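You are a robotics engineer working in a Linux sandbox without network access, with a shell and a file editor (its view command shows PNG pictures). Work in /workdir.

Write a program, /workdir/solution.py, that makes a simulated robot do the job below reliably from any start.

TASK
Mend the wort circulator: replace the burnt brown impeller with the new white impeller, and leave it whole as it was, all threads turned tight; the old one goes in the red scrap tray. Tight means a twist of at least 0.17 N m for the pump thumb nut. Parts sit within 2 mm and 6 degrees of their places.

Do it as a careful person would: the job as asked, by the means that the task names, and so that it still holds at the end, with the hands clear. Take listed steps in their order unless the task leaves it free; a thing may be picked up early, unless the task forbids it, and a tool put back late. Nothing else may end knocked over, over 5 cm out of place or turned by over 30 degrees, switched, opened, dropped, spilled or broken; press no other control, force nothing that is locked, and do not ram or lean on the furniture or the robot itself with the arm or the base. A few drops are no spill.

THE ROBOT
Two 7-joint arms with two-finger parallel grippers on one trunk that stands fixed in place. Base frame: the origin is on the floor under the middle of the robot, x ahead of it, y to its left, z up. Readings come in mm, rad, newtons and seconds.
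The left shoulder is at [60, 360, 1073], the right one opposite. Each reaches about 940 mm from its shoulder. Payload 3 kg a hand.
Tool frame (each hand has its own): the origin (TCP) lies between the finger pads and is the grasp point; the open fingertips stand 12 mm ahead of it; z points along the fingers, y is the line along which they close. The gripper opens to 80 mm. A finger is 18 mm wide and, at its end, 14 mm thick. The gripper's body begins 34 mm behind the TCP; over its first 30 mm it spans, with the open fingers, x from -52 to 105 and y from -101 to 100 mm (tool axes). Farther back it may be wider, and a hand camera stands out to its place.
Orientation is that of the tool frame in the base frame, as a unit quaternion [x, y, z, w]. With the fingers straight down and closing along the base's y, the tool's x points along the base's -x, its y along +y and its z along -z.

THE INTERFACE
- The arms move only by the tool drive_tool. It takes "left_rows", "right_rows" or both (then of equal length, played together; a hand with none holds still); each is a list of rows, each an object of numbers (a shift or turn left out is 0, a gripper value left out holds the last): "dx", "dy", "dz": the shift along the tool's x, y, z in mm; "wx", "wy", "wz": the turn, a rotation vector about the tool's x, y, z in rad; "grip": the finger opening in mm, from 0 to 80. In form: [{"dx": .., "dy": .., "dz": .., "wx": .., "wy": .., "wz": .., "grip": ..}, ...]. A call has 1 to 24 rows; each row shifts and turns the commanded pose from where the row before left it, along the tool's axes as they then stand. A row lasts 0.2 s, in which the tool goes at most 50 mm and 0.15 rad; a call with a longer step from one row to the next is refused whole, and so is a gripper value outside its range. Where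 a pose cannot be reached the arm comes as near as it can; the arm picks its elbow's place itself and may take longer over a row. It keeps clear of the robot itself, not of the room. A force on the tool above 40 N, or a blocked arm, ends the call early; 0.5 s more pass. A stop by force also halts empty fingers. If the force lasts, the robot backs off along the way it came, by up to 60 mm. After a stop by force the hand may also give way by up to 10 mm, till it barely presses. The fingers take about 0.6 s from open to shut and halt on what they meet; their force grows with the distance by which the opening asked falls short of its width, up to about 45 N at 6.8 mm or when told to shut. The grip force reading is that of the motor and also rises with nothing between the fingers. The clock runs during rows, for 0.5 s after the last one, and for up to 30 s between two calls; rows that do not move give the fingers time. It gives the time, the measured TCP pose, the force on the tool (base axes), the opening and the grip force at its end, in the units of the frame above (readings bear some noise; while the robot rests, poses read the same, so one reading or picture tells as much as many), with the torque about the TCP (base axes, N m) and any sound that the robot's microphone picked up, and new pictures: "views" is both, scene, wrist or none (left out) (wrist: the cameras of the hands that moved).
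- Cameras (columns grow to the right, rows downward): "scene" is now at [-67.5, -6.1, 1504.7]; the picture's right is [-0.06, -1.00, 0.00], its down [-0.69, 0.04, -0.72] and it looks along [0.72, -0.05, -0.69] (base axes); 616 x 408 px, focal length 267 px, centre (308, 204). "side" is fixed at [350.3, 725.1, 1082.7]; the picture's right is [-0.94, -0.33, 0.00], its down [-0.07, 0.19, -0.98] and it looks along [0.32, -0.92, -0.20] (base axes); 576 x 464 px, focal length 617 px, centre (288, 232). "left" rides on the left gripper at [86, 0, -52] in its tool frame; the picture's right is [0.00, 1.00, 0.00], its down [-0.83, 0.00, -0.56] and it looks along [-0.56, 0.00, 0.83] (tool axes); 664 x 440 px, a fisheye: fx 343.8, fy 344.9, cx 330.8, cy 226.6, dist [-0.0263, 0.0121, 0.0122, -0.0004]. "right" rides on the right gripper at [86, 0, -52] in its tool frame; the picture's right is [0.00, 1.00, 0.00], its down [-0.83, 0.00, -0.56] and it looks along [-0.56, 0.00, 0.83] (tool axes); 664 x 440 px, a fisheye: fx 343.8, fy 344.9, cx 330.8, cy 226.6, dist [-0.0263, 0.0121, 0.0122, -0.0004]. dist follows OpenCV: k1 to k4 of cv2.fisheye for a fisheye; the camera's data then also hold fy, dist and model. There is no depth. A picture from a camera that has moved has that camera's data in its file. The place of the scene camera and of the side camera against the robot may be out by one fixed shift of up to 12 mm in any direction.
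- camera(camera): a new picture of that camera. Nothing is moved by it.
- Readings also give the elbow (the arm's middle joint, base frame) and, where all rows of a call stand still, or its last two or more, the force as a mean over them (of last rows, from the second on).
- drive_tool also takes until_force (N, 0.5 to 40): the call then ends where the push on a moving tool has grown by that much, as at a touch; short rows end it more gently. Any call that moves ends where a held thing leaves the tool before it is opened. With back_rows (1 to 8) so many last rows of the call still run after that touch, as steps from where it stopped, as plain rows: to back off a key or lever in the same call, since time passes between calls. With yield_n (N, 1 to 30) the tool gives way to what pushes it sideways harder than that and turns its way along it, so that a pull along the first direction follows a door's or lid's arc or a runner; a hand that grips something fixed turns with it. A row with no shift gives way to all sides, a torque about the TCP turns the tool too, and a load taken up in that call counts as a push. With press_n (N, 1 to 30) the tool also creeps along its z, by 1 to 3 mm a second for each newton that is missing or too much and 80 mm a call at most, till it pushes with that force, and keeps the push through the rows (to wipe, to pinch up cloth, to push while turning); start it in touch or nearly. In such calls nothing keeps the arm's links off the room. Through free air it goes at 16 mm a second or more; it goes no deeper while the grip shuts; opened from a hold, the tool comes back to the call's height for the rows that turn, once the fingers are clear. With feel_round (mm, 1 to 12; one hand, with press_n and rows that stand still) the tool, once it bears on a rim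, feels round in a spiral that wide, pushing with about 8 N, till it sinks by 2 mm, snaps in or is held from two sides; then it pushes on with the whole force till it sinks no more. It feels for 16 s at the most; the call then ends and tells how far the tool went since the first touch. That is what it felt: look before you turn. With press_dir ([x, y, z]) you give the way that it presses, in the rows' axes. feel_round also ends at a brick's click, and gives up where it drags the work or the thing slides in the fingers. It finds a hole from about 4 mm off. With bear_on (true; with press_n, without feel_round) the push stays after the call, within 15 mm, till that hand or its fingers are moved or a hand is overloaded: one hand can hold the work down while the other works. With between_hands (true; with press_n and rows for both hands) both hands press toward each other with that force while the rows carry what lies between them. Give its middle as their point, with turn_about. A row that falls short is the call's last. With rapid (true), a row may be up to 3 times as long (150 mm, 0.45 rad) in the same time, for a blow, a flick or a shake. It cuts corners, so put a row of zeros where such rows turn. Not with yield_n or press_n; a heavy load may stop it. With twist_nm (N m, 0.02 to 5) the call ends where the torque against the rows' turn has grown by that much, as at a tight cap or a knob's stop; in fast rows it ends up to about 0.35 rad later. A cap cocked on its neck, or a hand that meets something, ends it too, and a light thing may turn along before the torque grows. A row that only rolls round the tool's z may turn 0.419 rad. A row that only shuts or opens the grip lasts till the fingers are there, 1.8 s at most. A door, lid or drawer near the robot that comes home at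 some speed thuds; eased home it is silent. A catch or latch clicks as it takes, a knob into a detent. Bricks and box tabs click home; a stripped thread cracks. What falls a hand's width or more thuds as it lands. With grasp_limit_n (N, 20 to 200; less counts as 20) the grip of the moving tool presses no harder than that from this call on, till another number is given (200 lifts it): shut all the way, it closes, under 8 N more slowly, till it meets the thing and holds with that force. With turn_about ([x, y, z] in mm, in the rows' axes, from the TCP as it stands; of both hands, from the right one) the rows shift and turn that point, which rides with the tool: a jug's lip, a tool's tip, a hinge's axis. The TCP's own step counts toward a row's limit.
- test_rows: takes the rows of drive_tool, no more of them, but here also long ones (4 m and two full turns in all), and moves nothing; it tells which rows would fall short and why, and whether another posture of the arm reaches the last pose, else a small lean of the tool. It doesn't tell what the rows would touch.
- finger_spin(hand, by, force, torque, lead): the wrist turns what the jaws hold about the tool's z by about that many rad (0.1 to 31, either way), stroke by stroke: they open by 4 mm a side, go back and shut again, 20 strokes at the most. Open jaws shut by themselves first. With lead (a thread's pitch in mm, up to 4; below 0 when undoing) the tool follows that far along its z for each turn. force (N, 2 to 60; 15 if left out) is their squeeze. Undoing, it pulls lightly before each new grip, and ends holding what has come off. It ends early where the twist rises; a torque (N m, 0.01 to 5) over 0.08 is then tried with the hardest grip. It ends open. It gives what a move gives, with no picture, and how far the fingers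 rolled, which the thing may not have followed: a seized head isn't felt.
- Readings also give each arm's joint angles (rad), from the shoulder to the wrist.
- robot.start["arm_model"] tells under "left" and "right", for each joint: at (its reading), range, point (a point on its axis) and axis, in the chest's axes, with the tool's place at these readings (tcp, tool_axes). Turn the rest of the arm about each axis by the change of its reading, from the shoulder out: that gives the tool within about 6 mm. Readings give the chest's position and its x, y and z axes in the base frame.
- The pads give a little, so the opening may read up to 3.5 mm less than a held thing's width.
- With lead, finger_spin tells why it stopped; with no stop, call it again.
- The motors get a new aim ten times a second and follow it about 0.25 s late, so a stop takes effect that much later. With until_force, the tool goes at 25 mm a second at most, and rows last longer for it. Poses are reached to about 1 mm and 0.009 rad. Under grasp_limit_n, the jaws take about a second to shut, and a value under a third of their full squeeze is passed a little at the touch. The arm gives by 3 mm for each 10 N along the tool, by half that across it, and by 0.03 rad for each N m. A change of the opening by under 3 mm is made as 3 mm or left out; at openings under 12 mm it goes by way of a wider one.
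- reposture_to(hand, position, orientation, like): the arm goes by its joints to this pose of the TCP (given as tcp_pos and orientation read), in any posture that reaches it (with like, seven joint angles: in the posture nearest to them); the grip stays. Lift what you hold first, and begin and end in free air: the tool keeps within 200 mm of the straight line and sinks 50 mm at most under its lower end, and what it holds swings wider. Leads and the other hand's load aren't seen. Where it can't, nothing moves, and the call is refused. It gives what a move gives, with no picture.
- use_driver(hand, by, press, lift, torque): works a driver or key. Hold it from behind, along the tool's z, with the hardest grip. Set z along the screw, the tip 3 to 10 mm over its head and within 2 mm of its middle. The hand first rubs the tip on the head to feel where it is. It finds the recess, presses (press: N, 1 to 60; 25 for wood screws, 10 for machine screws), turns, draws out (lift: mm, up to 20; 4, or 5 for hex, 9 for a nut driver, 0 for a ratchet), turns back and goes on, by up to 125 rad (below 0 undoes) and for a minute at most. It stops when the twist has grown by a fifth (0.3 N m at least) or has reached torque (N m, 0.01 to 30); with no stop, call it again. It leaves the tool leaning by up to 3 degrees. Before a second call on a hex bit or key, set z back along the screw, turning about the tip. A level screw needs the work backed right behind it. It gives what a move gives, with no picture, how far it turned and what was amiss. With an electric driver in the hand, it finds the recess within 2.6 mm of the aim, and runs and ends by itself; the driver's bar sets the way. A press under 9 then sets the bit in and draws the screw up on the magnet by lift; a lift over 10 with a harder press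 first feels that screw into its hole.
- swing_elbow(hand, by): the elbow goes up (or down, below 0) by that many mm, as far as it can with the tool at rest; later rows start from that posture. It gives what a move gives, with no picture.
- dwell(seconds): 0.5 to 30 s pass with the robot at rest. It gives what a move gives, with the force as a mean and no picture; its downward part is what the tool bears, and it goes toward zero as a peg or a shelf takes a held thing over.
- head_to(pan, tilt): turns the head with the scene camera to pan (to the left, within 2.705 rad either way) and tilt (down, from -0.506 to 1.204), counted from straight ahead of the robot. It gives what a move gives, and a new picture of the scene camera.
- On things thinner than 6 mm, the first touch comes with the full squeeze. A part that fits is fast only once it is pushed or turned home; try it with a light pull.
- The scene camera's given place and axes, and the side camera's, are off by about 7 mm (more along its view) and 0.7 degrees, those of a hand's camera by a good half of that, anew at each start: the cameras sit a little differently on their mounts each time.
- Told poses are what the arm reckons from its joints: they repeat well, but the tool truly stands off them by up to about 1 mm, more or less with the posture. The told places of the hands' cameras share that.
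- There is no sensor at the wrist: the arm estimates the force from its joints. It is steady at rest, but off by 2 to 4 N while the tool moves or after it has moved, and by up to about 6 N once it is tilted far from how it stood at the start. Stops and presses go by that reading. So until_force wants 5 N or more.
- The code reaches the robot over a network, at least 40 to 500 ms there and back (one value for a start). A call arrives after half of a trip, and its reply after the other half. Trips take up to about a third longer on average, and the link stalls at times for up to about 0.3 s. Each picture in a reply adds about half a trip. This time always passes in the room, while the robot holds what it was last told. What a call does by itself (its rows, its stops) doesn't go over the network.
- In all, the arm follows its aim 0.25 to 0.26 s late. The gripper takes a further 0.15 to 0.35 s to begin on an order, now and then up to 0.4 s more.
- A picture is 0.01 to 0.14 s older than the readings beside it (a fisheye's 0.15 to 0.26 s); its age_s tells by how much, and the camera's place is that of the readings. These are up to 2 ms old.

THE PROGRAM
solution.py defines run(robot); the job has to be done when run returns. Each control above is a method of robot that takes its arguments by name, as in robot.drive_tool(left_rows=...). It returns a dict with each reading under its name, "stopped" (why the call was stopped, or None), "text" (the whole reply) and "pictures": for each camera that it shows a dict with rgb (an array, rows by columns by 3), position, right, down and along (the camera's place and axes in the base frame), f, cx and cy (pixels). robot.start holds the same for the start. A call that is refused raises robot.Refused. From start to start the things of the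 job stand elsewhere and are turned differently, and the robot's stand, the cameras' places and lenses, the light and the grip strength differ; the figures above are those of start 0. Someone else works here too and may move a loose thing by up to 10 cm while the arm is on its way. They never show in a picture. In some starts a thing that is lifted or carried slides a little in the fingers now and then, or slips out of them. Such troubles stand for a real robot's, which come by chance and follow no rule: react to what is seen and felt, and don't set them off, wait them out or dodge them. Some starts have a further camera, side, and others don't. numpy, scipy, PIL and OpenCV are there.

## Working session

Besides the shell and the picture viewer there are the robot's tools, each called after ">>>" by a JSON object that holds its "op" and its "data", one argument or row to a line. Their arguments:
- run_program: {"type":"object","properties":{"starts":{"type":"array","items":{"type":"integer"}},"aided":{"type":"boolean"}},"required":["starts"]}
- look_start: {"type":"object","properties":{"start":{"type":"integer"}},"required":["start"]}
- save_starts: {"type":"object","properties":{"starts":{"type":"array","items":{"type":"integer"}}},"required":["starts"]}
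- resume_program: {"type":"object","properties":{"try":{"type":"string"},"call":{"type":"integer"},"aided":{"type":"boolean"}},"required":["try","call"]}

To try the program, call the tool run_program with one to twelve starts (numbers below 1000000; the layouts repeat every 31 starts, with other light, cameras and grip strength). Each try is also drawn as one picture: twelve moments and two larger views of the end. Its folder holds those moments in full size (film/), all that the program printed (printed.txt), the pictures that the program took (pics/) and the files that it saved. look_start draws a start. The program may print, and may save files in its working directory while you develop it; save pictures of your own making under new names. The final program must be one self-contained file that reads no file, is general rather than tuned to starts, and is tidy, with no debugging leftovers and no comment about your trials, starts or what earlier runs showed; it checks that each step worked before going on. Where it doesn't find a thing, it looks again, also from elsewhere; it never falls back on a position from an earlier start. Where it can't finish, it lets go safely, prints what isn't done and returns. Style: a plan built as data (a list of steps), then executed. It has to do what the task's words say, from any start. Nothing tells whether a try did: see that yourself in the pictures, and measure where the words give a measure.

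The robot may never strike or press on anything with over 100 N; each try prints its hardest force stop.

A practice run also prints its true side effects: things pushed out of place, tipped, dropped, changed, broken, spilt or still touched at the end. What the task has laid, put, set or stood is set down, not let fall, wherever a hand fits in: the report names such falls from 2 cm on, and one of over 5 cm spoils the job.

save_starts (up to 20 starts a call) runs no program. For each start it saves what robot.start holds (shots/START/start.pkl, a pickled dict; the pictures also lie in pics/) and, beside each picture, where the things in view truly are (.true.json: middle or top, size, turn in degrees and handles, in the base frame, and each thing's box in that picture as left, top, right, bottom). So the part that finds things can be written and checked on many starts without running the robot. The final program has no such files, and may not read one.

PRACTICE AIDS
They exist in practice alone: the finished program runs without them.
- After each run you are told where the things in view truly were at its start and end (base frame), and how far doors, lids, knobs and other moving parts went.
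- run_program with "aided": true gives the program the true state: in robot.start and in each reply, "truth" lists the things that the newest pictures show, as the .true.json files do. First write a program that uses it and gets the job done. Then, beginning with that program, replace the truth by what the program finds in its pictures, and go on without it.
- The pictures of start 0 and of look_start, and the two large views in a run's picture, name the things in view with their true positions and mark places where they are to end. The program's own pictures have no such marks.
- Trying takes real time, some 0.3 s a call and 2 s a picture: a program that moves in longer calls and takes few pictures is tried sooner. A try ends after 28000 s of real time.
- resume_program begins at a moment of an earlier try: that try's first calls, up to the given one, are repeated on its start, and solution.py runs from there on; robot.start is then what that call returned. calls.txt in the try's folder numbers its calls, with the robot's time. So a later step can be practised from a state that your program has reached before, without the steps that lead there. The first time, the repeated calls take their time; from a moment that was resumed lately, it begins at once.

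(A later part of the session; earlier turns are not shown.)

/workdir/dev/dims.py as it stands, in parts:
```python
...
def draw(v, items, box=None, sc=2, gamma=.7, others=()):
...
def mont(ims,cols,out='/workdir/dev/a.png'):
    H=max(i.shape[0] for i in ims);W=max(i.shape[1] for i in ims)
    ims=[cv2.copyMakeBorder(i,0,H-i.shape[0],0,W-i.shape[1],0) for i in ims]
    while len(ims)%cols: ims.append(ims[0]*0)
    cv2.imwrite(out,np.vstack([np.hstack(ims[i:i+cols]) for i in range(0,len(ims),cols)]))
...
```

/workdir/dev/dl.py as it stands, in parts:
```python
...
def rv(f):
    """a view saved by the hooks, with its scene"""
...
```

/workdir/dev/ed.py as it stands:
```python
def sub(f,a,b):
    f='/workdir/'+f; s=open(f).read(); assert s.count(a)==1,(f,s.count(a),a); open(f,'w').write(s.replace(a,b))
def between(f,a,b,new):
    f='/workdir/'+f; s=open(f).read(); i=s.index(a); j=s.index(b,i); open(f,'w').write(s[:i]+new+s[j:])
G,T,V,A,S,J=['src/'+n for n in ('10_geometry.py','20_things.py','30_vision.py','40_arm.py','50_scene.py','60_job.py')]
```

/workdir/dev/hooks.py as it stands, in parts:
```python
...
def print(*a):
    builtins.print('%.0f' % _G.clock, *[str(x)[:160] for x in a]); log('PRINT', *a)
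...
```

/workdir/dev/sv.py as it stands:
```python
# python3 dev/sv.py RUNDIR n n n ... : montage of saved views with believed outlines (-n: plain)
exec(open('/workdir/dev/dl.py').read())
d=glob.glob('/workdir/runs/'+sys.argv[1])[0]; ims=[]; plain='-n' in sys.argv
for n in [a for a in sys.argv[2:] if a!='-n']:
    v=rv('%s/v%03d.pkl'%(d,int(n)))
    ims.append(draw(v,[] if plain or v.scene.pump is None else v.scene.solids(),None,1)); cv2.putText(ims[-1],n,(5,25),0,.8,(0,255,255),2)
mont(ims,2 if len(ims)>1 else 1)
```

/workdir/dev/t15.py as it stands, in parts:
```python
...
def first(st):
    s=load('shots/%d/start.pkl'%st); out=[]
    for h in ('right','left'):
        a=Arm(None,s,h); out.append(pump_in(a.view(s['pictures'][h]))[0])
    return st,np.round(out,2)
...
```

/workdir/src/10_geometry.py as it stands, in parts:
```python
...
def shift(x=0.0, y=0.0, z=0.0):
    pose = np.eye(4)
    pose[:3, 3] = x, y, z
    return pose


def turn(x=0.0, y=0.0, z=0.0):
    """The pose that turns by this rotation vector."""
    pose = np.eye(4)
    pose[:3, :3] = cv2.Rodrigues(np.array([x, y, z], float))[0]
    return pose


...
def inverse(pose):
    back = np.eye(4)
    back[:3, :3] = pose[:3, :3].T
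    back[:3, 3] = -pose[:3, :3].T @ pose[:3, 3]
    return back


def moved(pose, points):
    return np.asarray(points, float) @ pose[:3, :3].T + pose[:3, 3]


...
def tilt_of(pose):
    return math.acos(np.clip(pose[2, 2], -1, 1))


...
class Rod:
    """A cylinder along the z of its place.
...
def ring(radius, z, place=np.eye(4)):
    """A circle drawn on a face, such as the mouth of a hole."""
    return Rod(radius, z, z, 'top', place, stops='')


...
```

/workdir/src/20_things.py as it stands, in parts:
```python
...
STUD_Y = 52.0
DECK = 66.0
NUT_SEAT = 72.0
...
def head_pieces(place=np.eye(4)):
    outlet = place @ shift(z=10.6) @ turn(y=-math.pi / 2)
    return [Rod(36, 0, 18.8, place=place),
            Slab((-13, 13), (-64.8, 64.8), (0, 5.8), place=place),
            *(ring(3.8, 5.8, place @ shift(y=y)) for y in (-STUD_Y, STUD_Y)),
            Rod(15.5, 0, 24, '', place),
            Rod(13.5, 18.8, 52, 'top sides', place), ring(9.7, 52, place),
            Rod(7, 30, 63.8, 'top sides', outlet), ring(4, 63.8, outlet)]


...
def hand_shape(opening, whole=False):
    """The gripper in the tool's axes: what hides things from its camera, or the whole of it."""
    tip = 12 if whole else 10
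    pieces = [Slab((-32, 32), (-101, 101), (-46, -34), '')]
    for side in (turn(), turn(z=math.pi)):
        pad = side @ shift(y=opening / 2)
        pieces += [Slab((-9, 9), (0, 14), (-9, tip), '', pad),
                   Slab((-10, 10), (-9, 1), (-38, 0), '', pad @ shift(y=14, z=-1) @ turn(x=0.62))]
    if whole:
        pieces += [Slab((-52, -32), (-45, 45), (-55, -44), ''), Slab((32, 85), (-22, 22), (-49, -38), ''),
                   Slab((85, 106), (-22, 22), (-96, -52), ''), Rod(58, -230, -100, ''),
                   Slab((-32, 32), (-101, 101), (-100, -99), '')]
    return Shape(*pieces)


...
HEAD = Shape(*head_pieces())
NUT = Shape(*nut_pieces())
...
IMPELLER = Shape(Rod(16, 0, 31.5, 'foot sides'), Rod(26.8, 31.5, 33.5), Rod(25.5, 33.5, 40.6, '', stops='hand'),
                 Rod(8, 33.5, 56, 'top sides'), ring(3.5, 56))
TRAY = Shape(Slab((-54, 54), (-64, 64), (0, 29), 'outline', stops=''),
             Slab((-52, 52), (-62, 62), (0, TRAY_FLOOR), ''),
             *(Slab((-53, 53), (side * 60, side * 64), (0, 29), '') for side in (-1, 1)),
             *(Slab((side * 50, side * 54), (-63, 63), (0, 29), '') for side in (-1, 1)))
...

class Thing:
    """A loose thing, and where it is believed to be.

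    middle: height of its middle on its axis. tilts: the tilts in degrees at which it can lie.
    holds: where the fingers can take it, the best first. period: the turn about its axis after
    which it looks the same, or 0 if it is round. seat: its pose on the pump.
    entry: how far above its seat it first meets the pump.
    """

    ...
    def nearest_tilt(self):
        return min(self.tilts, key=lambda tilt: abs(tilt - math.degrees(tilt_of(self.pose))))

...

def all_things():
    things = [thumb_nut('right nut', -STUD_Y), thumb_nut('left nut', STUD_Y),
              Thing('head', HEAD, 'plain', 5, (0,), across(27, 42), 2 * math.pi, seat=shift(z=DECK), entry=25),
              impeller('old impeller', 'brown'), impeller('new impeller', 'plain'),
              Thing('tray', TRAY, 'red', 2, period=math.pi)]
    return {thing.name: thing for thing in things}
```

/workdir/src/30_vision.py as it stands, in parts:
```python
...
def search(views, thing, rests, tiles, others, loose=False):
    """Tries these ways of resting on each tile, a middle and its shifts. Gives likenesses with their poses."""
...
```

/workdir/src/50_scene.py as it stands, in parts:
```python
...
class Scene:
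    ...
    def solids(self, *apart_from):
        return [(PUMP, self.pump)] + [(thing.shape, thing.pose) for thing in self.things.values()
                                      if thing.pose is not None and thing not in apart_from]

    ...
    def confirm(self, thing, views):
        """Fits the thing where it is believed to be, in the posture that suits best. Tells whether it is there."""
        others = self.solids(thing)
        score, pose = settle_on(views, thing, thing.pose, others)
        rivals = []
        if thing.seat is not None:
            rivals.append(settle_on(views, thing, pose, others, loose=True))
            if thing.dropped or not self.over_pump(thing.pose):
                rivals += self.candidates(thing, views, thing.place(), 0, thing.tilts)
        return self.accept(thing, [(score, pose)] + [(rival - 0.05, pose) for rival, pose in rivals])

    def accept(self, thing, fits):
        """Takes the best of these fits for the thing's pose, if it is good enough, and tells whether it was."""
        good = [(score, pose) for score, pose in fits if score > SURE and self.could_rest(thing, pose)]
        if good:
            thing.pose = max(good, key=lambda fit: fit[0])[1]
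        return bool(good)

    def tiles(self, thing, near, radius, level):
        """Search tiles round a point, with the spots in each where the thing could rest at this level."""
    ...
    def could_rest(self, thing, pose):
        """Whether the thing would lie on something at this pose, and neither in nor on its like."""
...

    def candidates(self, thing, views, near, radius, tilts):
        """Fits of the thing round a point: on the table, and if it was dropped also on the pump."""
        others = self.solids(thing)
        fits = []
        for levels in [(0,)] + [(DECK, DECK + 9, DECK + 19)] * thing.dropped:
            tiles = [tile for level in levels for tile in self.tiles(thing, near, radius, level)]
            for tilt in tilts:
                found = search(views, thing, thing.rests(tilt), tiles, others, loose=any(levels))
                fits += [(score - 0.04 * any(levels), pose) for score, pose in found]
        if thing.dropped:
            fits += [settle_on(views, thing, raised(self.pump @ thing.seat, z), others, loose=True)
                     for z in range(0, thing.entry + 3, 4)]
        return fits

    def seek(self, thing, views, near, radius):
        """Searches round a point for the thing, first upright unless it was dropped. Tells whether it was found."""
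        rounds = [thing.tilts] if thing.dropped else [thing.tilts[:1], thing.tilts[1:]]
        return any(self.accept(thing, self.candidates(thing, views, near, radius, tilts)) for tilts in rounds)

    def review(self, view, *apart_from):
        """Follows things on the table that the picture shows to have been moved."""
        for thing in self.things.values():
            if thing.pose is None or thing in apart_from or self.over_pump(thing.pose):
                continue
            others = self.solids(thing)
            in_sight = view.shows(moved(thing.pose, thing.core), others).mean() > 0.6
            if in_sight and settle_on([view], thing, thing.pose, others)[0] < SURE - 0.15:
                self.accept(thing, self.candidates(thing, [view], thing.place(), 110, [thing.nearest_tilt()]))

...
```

View /workdir/runs/026_start16/film.png

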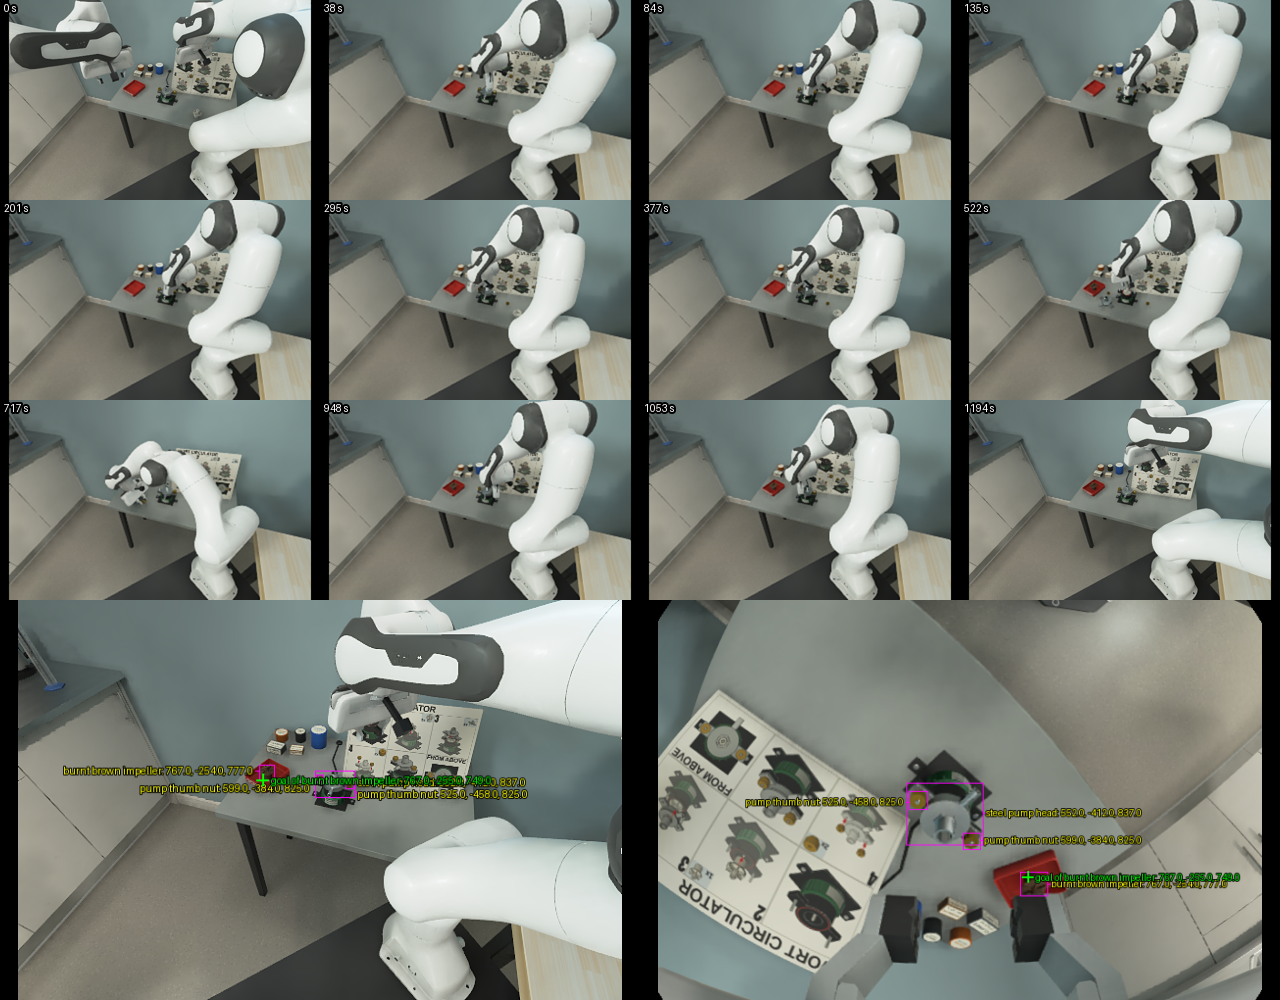

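```bash
cd /workdir; grep -n "view v" runs/026_start17/log.txt | tail -9; python3 dev/sv.py '026_start17' 19 20 21 23 -n; cat > /tmp/q.py <<'EOF'
exec(open('/workdir/dev/dl.py').read())
from scipy.spatial import ConvexHull
def circ(r,z,n=48): a=np.arange(n)*2*np.pi/n; return np.column_stack([r*np.cos(a),r*np.sin(a),np.full(n,z)])
out=shift(z=10.6)@turn(y=-math.pi/2)
P=np.vstack([circ(36,0),circ(36,18.8),circ(13.5,52),moved(out,circ(7,63.8)),list(itertools.product((-13,13),(-64.8,64.8),(0,5.8)))])
for com in ((-1,0,15),(-1,0,19)):
    c=np.array(com,float); print(com)
    # height of the centre of mass over all down directions; local minima
    T,Az=np.meshgrid(np.radians(np.arange(0,181,1.)),np.radians(np.arange(0,360,1.)),indexing='ij')
    D=np.dstack([np.sin(T)*np.cos(Az),np.sin(T)*np.sin(Az),-np.cos(T)])
    H=((P-c)@D.reshape(-1,3).T).max(0).reshape(T.shape)
    from scipy.ndimage import minimum_filter
    M=minimum_filter(H,size=(9,15),mode=('nearest','wrap'))
    for i,j in zip(*np.where((H==M))):
        if 0<i<180 and j<=180: print('tilt',i,'az',j,'h %.1f'%H[i,j])
    print('h0',H[0,0],'h180',H[180,0])
    if com[2]==15:
        for j in range(0,181,15): print(j,H[::10,j].round().astype(int))
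EOF
python3 /tmp/q.py
```

```text
111: 399.3  view v016 right [ -0.6   0.4 158.4] y30 l-0 r-0.2
120: 411.2  view v017 right [ -1.9 -57.3 145.1] y25 l-0 r0.2
123: 416.2  view v018 right [-51.8 -57.6 184.8] y0 l-0 r-0.0
126: 422.1  view v019 right [-91.9  -7.  220.4] y0 l-0 r-0.0
129: 454.9  view v020 right [-129.5 -219.8  300.1] y0 l-0 r-0.0
131: 458.1  view v021 right [-130.    39.9  300.1] y0 l-0 r-0.0
134: 490.5  view v022 right [-132.4  187.4  249.6] y0 l0 r0.0
136: 493.1  view v023 right [-89.9  -0.  230. ] y0 l0 r0.0
138: 496.4  view v024 right [ -89.7 -299.9  229.9] y0 l0 r0.0
(-1, 0, 15)
tilt 80 az 140 h 52.7
tilt 90 az 19 h 36.9
tilt 90 az 180 h 62.8
tilt 124 az 26 h 32.7
tilt 133 az 133 h 34.6
tilt 138 az 90 h 36.5
h0 15.0 h180 37.0
0 [15 21 27 31 35 38 40 40 39 37 37 36 34 35 38 39 40 39 37]
15 [15 21 27 31 35 38 40 40 39 37 37 36 34 35 38 39 40 39 37]
30 [15 23 29 35 40 44 46 47 46 45 42 39 34 35 38 39 40 39 37]
45 [15 24 33 41 47 52 56 57 57 56 53 49 44 37 37 39 40 39 37]
60 [15 26 36 45 52 58 62 64 65 63 61 56 50 42 37 39 40 39 37]
75 [15 26 37 46 54 60 65 67 68 66 64 59 53 45 37 39 39 39 37]
90 [15 26 36 45 53 59 64 66 66 65 62 58 52 44 37 39 39 39 37]
105 [15 26 37 46 54 60 64 67 67 66 63 59 52 44 37 39 39 39 37]
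120 [15 26 35 44 51 57 61 64 64 62 60 55 49 42 37 39 39 39 37]
135 [15 24 33 40 46 51 55 56 56 54 52 48 42 37 37 38 39 39 37]
150 [15 22 29 37 44 50 54 57 58 58 56 54 50 44 37 38 39 39 37]
165 [15 22 31 40 48 54 59 61 63 62 61 58 54 48 41 38 39 39 37]
180 [15 22 32 41 49 55 60 63 64 63 62 60 56 50 42 38 39 39 37]
(-1, 0, 19)
tilt 124 az 26 h 30.4
tilt 133 az 133 h 31.9
tilt 138 az 90 h 33.6
h0 19.0 h180 33.0
```

View /workdir/dev/a.png

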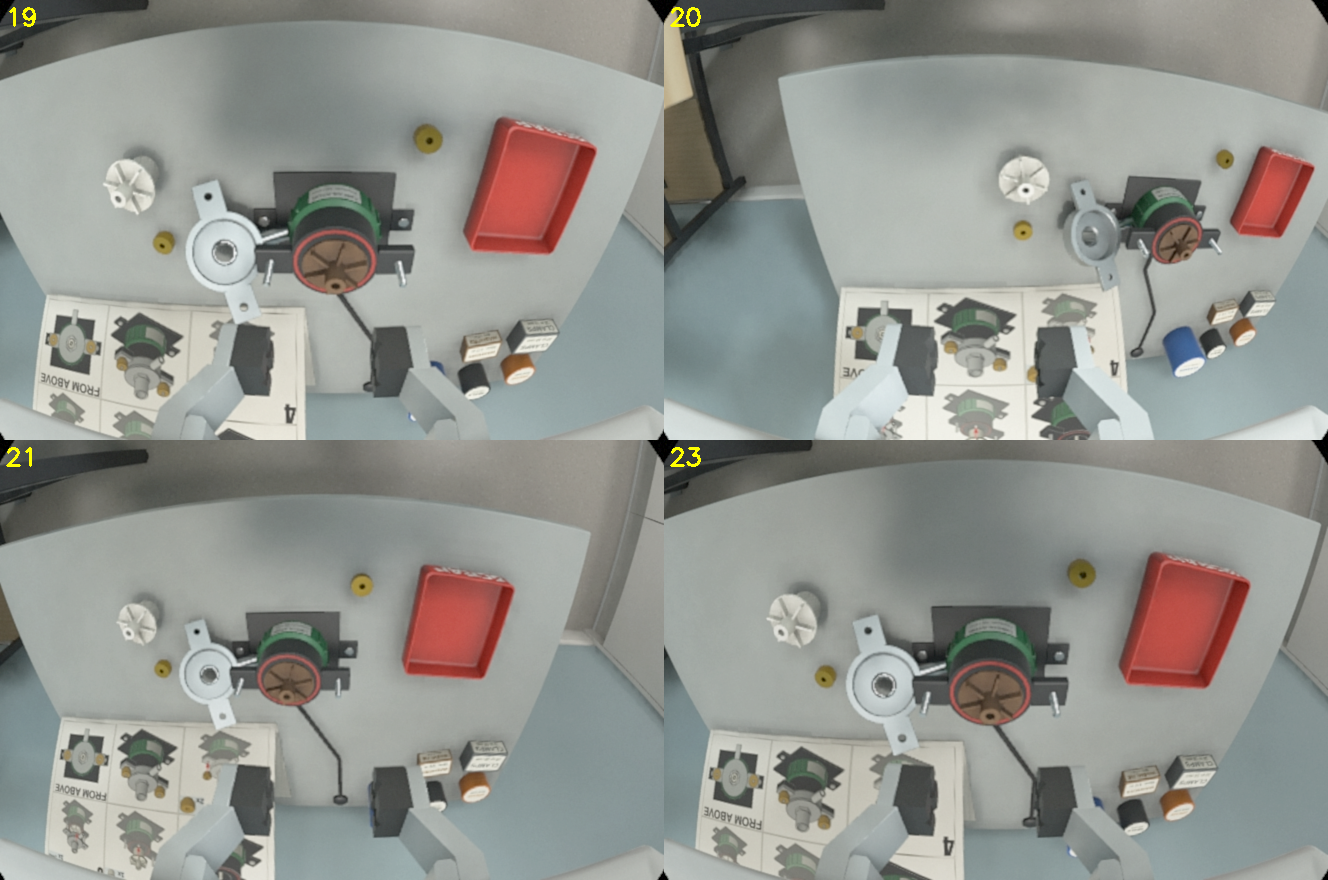

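```bash
cd /workdir; cat > /tmp/p.py <<'EOF'
exec(open('/workdir/dev/ed.py').read())
# ---- things
sub(T,"            *(ring(3.8, 5.8, place @ shift(y=y)) for y in (-STUD_Y, STUD_Y)),\n",
      "            *(ring(3.8, z, place @ shift(y=y)) for y in (-STUD_Y, STUD_Y) for z in (0, 5.8)), ring(29.5, 0, place),\n")
sub(T,"Rod(58, -230, -100, '')","Rod(75, -230, -100, '')")
between(T,"class Thing:","def all_things():",'''UPRIGHT = 0, 0


class Thing:
    """A loose thing, and where it is believed to be.

    middle: height of its middle on its axis. lies: the ways in which it can lie, each a tilt and the
    side that is then down, in degrees. sways: how many degrees off balance it may be let go.
    holds: groups of places where the fingers can take it, the best first. period: the turn about its
    axis after which it looks the same, or 0 if it is round. seat: its pose on the pump.
    entry: how far above its seat it first meets the pump.
    """

    def __init__(self, name, shape, tint, middle, lies=(), sways=(), holds=(), period=0.0, seat=None, entry=0.0):
        self.name, self.shape, self.tint, self.middle = name, shape, tint, np.array([0, 0, middle], float)
        self.lies, self.sways, self.holds = (UPRIGHT, *lies), sways, holds
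        self.period, self.seat, self.entry = period, seat, entry
        self.core = self.middle + 0.7 * (shape.points[::len(shape.points) // 20] - self.middle)
        self.pose, self.dropped = None, False

    def place(self):
        return moved(self.pose, self.middle)

    def off_balance(self, lie):
        """By how many degrees it is from lying so."""
        if self.period:
            return math.degrees(math.acos(np.clip(lying(*lie)[2, :3] @ self.pose[2, :3], -1, 1)))
        return abs(math.degrees(tilt_of(self.pose)) - lie[0])

    def nearest_lie(self):
        return min(self.lies, key=self.off_balance)

    def resting(self, turned):
        """Its pose when it is turned so and rests on the plane z = 0, with its middle over the origin."""
        pose = turned @ shift(*-self.middle)
        return shift(z=-moved(pose, self.shape.points)[:, 2].min()) @ pose

    def rests(self, lie):
        """Its poses when it lies so on that plane, in steps of turn."""
        period = 2 * math.pi if lie[0] % 180 else self.period
        step = 7 / self.shape.high[:2].max()
        return [turn(z=yaw) @ self.resting(lying(*lie)) for yaw in np.arange(0, period or step, step)]


def lying(tilt, side):
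    return turn(y=math.radians(tilt)) @ turn(z=-math.radians(side))


def across(width, spots, spins=(0,)):
    """Holds across a thing. A hold is a pose whose y axis joins the pads, and the width there."""
    return [(shift(*spot) @ turn(z=math.radians(spin)), width) for spot in spots for spin in spins]


def end_to_end(length):
    return [(shift(z=length / 2) @ turn(x=sign * math.pi / 2), length) for sign in (1, -1)]


def thumb_nut(name, y):
    return Thing(name, NUT, 'yellow', 10.5, [(54, 0), (90, 0), (180, 0)], (10, 20),
                 [across(23.2, [(0, 0, 10.5)]), end_to_end(16)], seat=shift(0, y, NUT_SEAT), entry=19)


def impeller(name, tint):
    return Thing(name, IMPELLER, tint, 32, [(72, 0), (139, 0), (180, 0)], (7, 14),
                 [across(16, [(0, 0, 52)]), across(32, [(0, 0, 14)]), end_to_end(56)], seat=shift(z=36), entry=33)


def pump_head():
    holds = [across(27, [(0, 0, 37.5)], range(0, 360, 15)), across(14, [(-54, 0, 10.6)], (0, 180)),
             across(26, [(0, -55, 3), (0, 55, 3)], (90, -90))]
    return Thing('head', HEAD, 'plain', 5, [(124, 26), (124, -26), (133, 133), (133, -133), (180, 0)], (15, 30, 45),
                 holds, 2 * math.pi, seat=shift(z=DECK), entry=25)


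''')
between(T,"    things = [thumb_nut(","    return {thing.name",'''    things = [thumb_nut('right nut', -STUD_Y), thumb_nut('left nut', STUD_Y), pump_head(),
              impeller('old impeller', 'brown'), impeller('new impeller', 'plain'),
              Thing('tray', TRAY, 'red', 2, period=math.pi)]
''')
# ---- scene
sub(S,"self.candidates(thing, views, thing.place(), 0, thing.tilts)","self.candidates(thing, views, thing.place(), 0, thing.lies)")
sub(S,"def candidates(self, thing, views, near, radius, tilts):","def candidates(self, thing, views, near, radius, lies):")
sub(S,"""            for tilt in tilts:
                found = search(views, thing, thing.rests(tilt),""","""            for lie in lies:
                found = search(views, thing, thing.rests(lie),""")
sub(S,"""        rounds = [thing.tilts] if thing.dropped else [thing.tilts[:1], thing.tilts[1:]]
        return any(self.accept(thing, self.candidates(thing, views, near, radius, tilts)) for tilts in rounds)""",
"""        rounds = [thing.lies] if thing.dropped else [thing.lies[:1], thing.lies[1:]]
        return any(self.accept(thing, self.candidates(thing, views, near, radius, lies)) for lies in rounds)""")
sub(S,"[thing.nearest_tilt()]))","[thing.nearest_lie()]))")
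EOF
python3 /tmp/p.py; cat > /tmp/q.py <<'EOF'
exec(open('/workdir/dev/dl.py').read())
vs=[rv('runs/026_start17/v%03d.pkl'%n) for n in (18,19)]; sc=vs[0].scene; H=sc.things['head']; H.dropped=True
near=H.place(); o=sc.solids(H)
for lie in H.lies:
    t0=time.time(); tiles=list(sc.tiles(H,near,150,0))
    f=sorted(search(vs,H,H.rests(lie),tiles,o),key=lambda f:-f[0])[:3]
    print(lie,[(round(s,2),moved(inverse(sc.pump)@p,(0,0,0)).round(),round(math.degrees(tilt_of(p))),sc.could_rest(H,p)) for s,p in f],'%.1fs'%(time.time()-t0))
    if f and f[0][0]>.45: best=f[0][1]
print(moved(best,(-14,0,26)))
mont([draw(v,[(HEAD,best)],None,1)[60:400,100:440].repeat(2,0).repeat(2,1) for v in vs],2)
EOF
python3 /tmp/q.py; sed -n '/def draw/,/^D=dict/p' dev/dims.py | head -30
```

```text
(0, 0) [(0.29, array([  23., -107.,    0.]), 0, True), (0.28, array([  28., -103.,    0.]), 0, True), (0.28, array([  23., -106.,    0.]), 0, True)] 22.6s
(124, 26) [(0.38, array([  13., -101.,   38.]), 129, False), (0.38, array([  4., -99.,  46.]), 129, False), (0.38, array([  4., -99.,  46.]), 129, False)] 20.3s
(124, -26) [(0.37, array([  5., -98.,  44.]), 129, True), (0.32, array([ 10., -97.,  40.]), 124, True), (0.3, array([  6., -99.,  44.]), 129, True)] 20.5s
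(133, 133) [(0.58, array([  6., -98.,  45.]), 136, True), (0.58, array([  6., -98.,  45.]), 136, True), (0.58, array([  6., -98.,  45.]), 136, True)] 20.0s
(133, -133) [(0.37, array([  6., -98.,  44.]), 138, False), (0.33, array([  5., -96.,  47.]), 136, True), (0.1, array([-75., 112.,  43.]), 133, False)] 22.2s
(180, 0) [(0.31, array([  6., -97.,  52.]), 180, True), (0.31, array([  8., -98.,  52.]), 180, True), (0.31, array([  6., -97.,  52.]), 180, True)] 24.0s
[766.38 -92.8  766.34]
def draw(v, items, box=None, sc=2, gamma=.7, others=()):
    x0,y0,x1,y1=box or (0,0,*v.size)
    a=cv2.resize((255*(v.rgb[y0:y1,x0:x1,::-1]/255)**gamma).astype(np.uint8),None,fx=sc,fy=sc,interpolation=cv2.INTER_CUBIC)
    for shape,pose in items:
        _,px,n=v.outline(shape,pose,others)
        if not len(px): continue
        off,cl=v.nearest_edges(px,n,1.0)
        for (u,w),o,c in zip((px-[x0,y0]+.5)*sc-.5,off,cl):
            g=c*np.exp(-.5*o*o)
            cv2.circle(a,(int(round(u*4)),int(round(w*4))),4,(0,255,0) if g>.5 else (0,0,255),-1,cv2.LINE_AA,2)
    return a
def mont(ims,cols,out='/workdir/dev/a.png'):
    H=max(i.shape[0] for i in ims);W=max(i.shape[1] for i in ims)
    ims=[cv2.copyMakeBorder(i,0,H-i.shape[0],0,W-i.shape[1],0) for i in ims]
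    while len(ims)%cols: ims.append(ims[0]*0)
    cv2.imwrite(out,np.vstack([np.hstack(ims[i:i+cols]) for i in range(0,len(ims),cols)]))
def true_pump(truth):
    nuts=[t for t in truth if t['name']=='pump thumb nut']; c=np.mean([t['centre'] for t in nuts],0)
    return shift(c[0],c[1],745)@turn(z=np.radians(nuts[0]['yaw']+90))
D=dict(bx=50,by=55,bz=5,tx=13,ty=77,tz=4,mr=41,mz=32,hr=36,lx=13,ly=66,lz=56,
```

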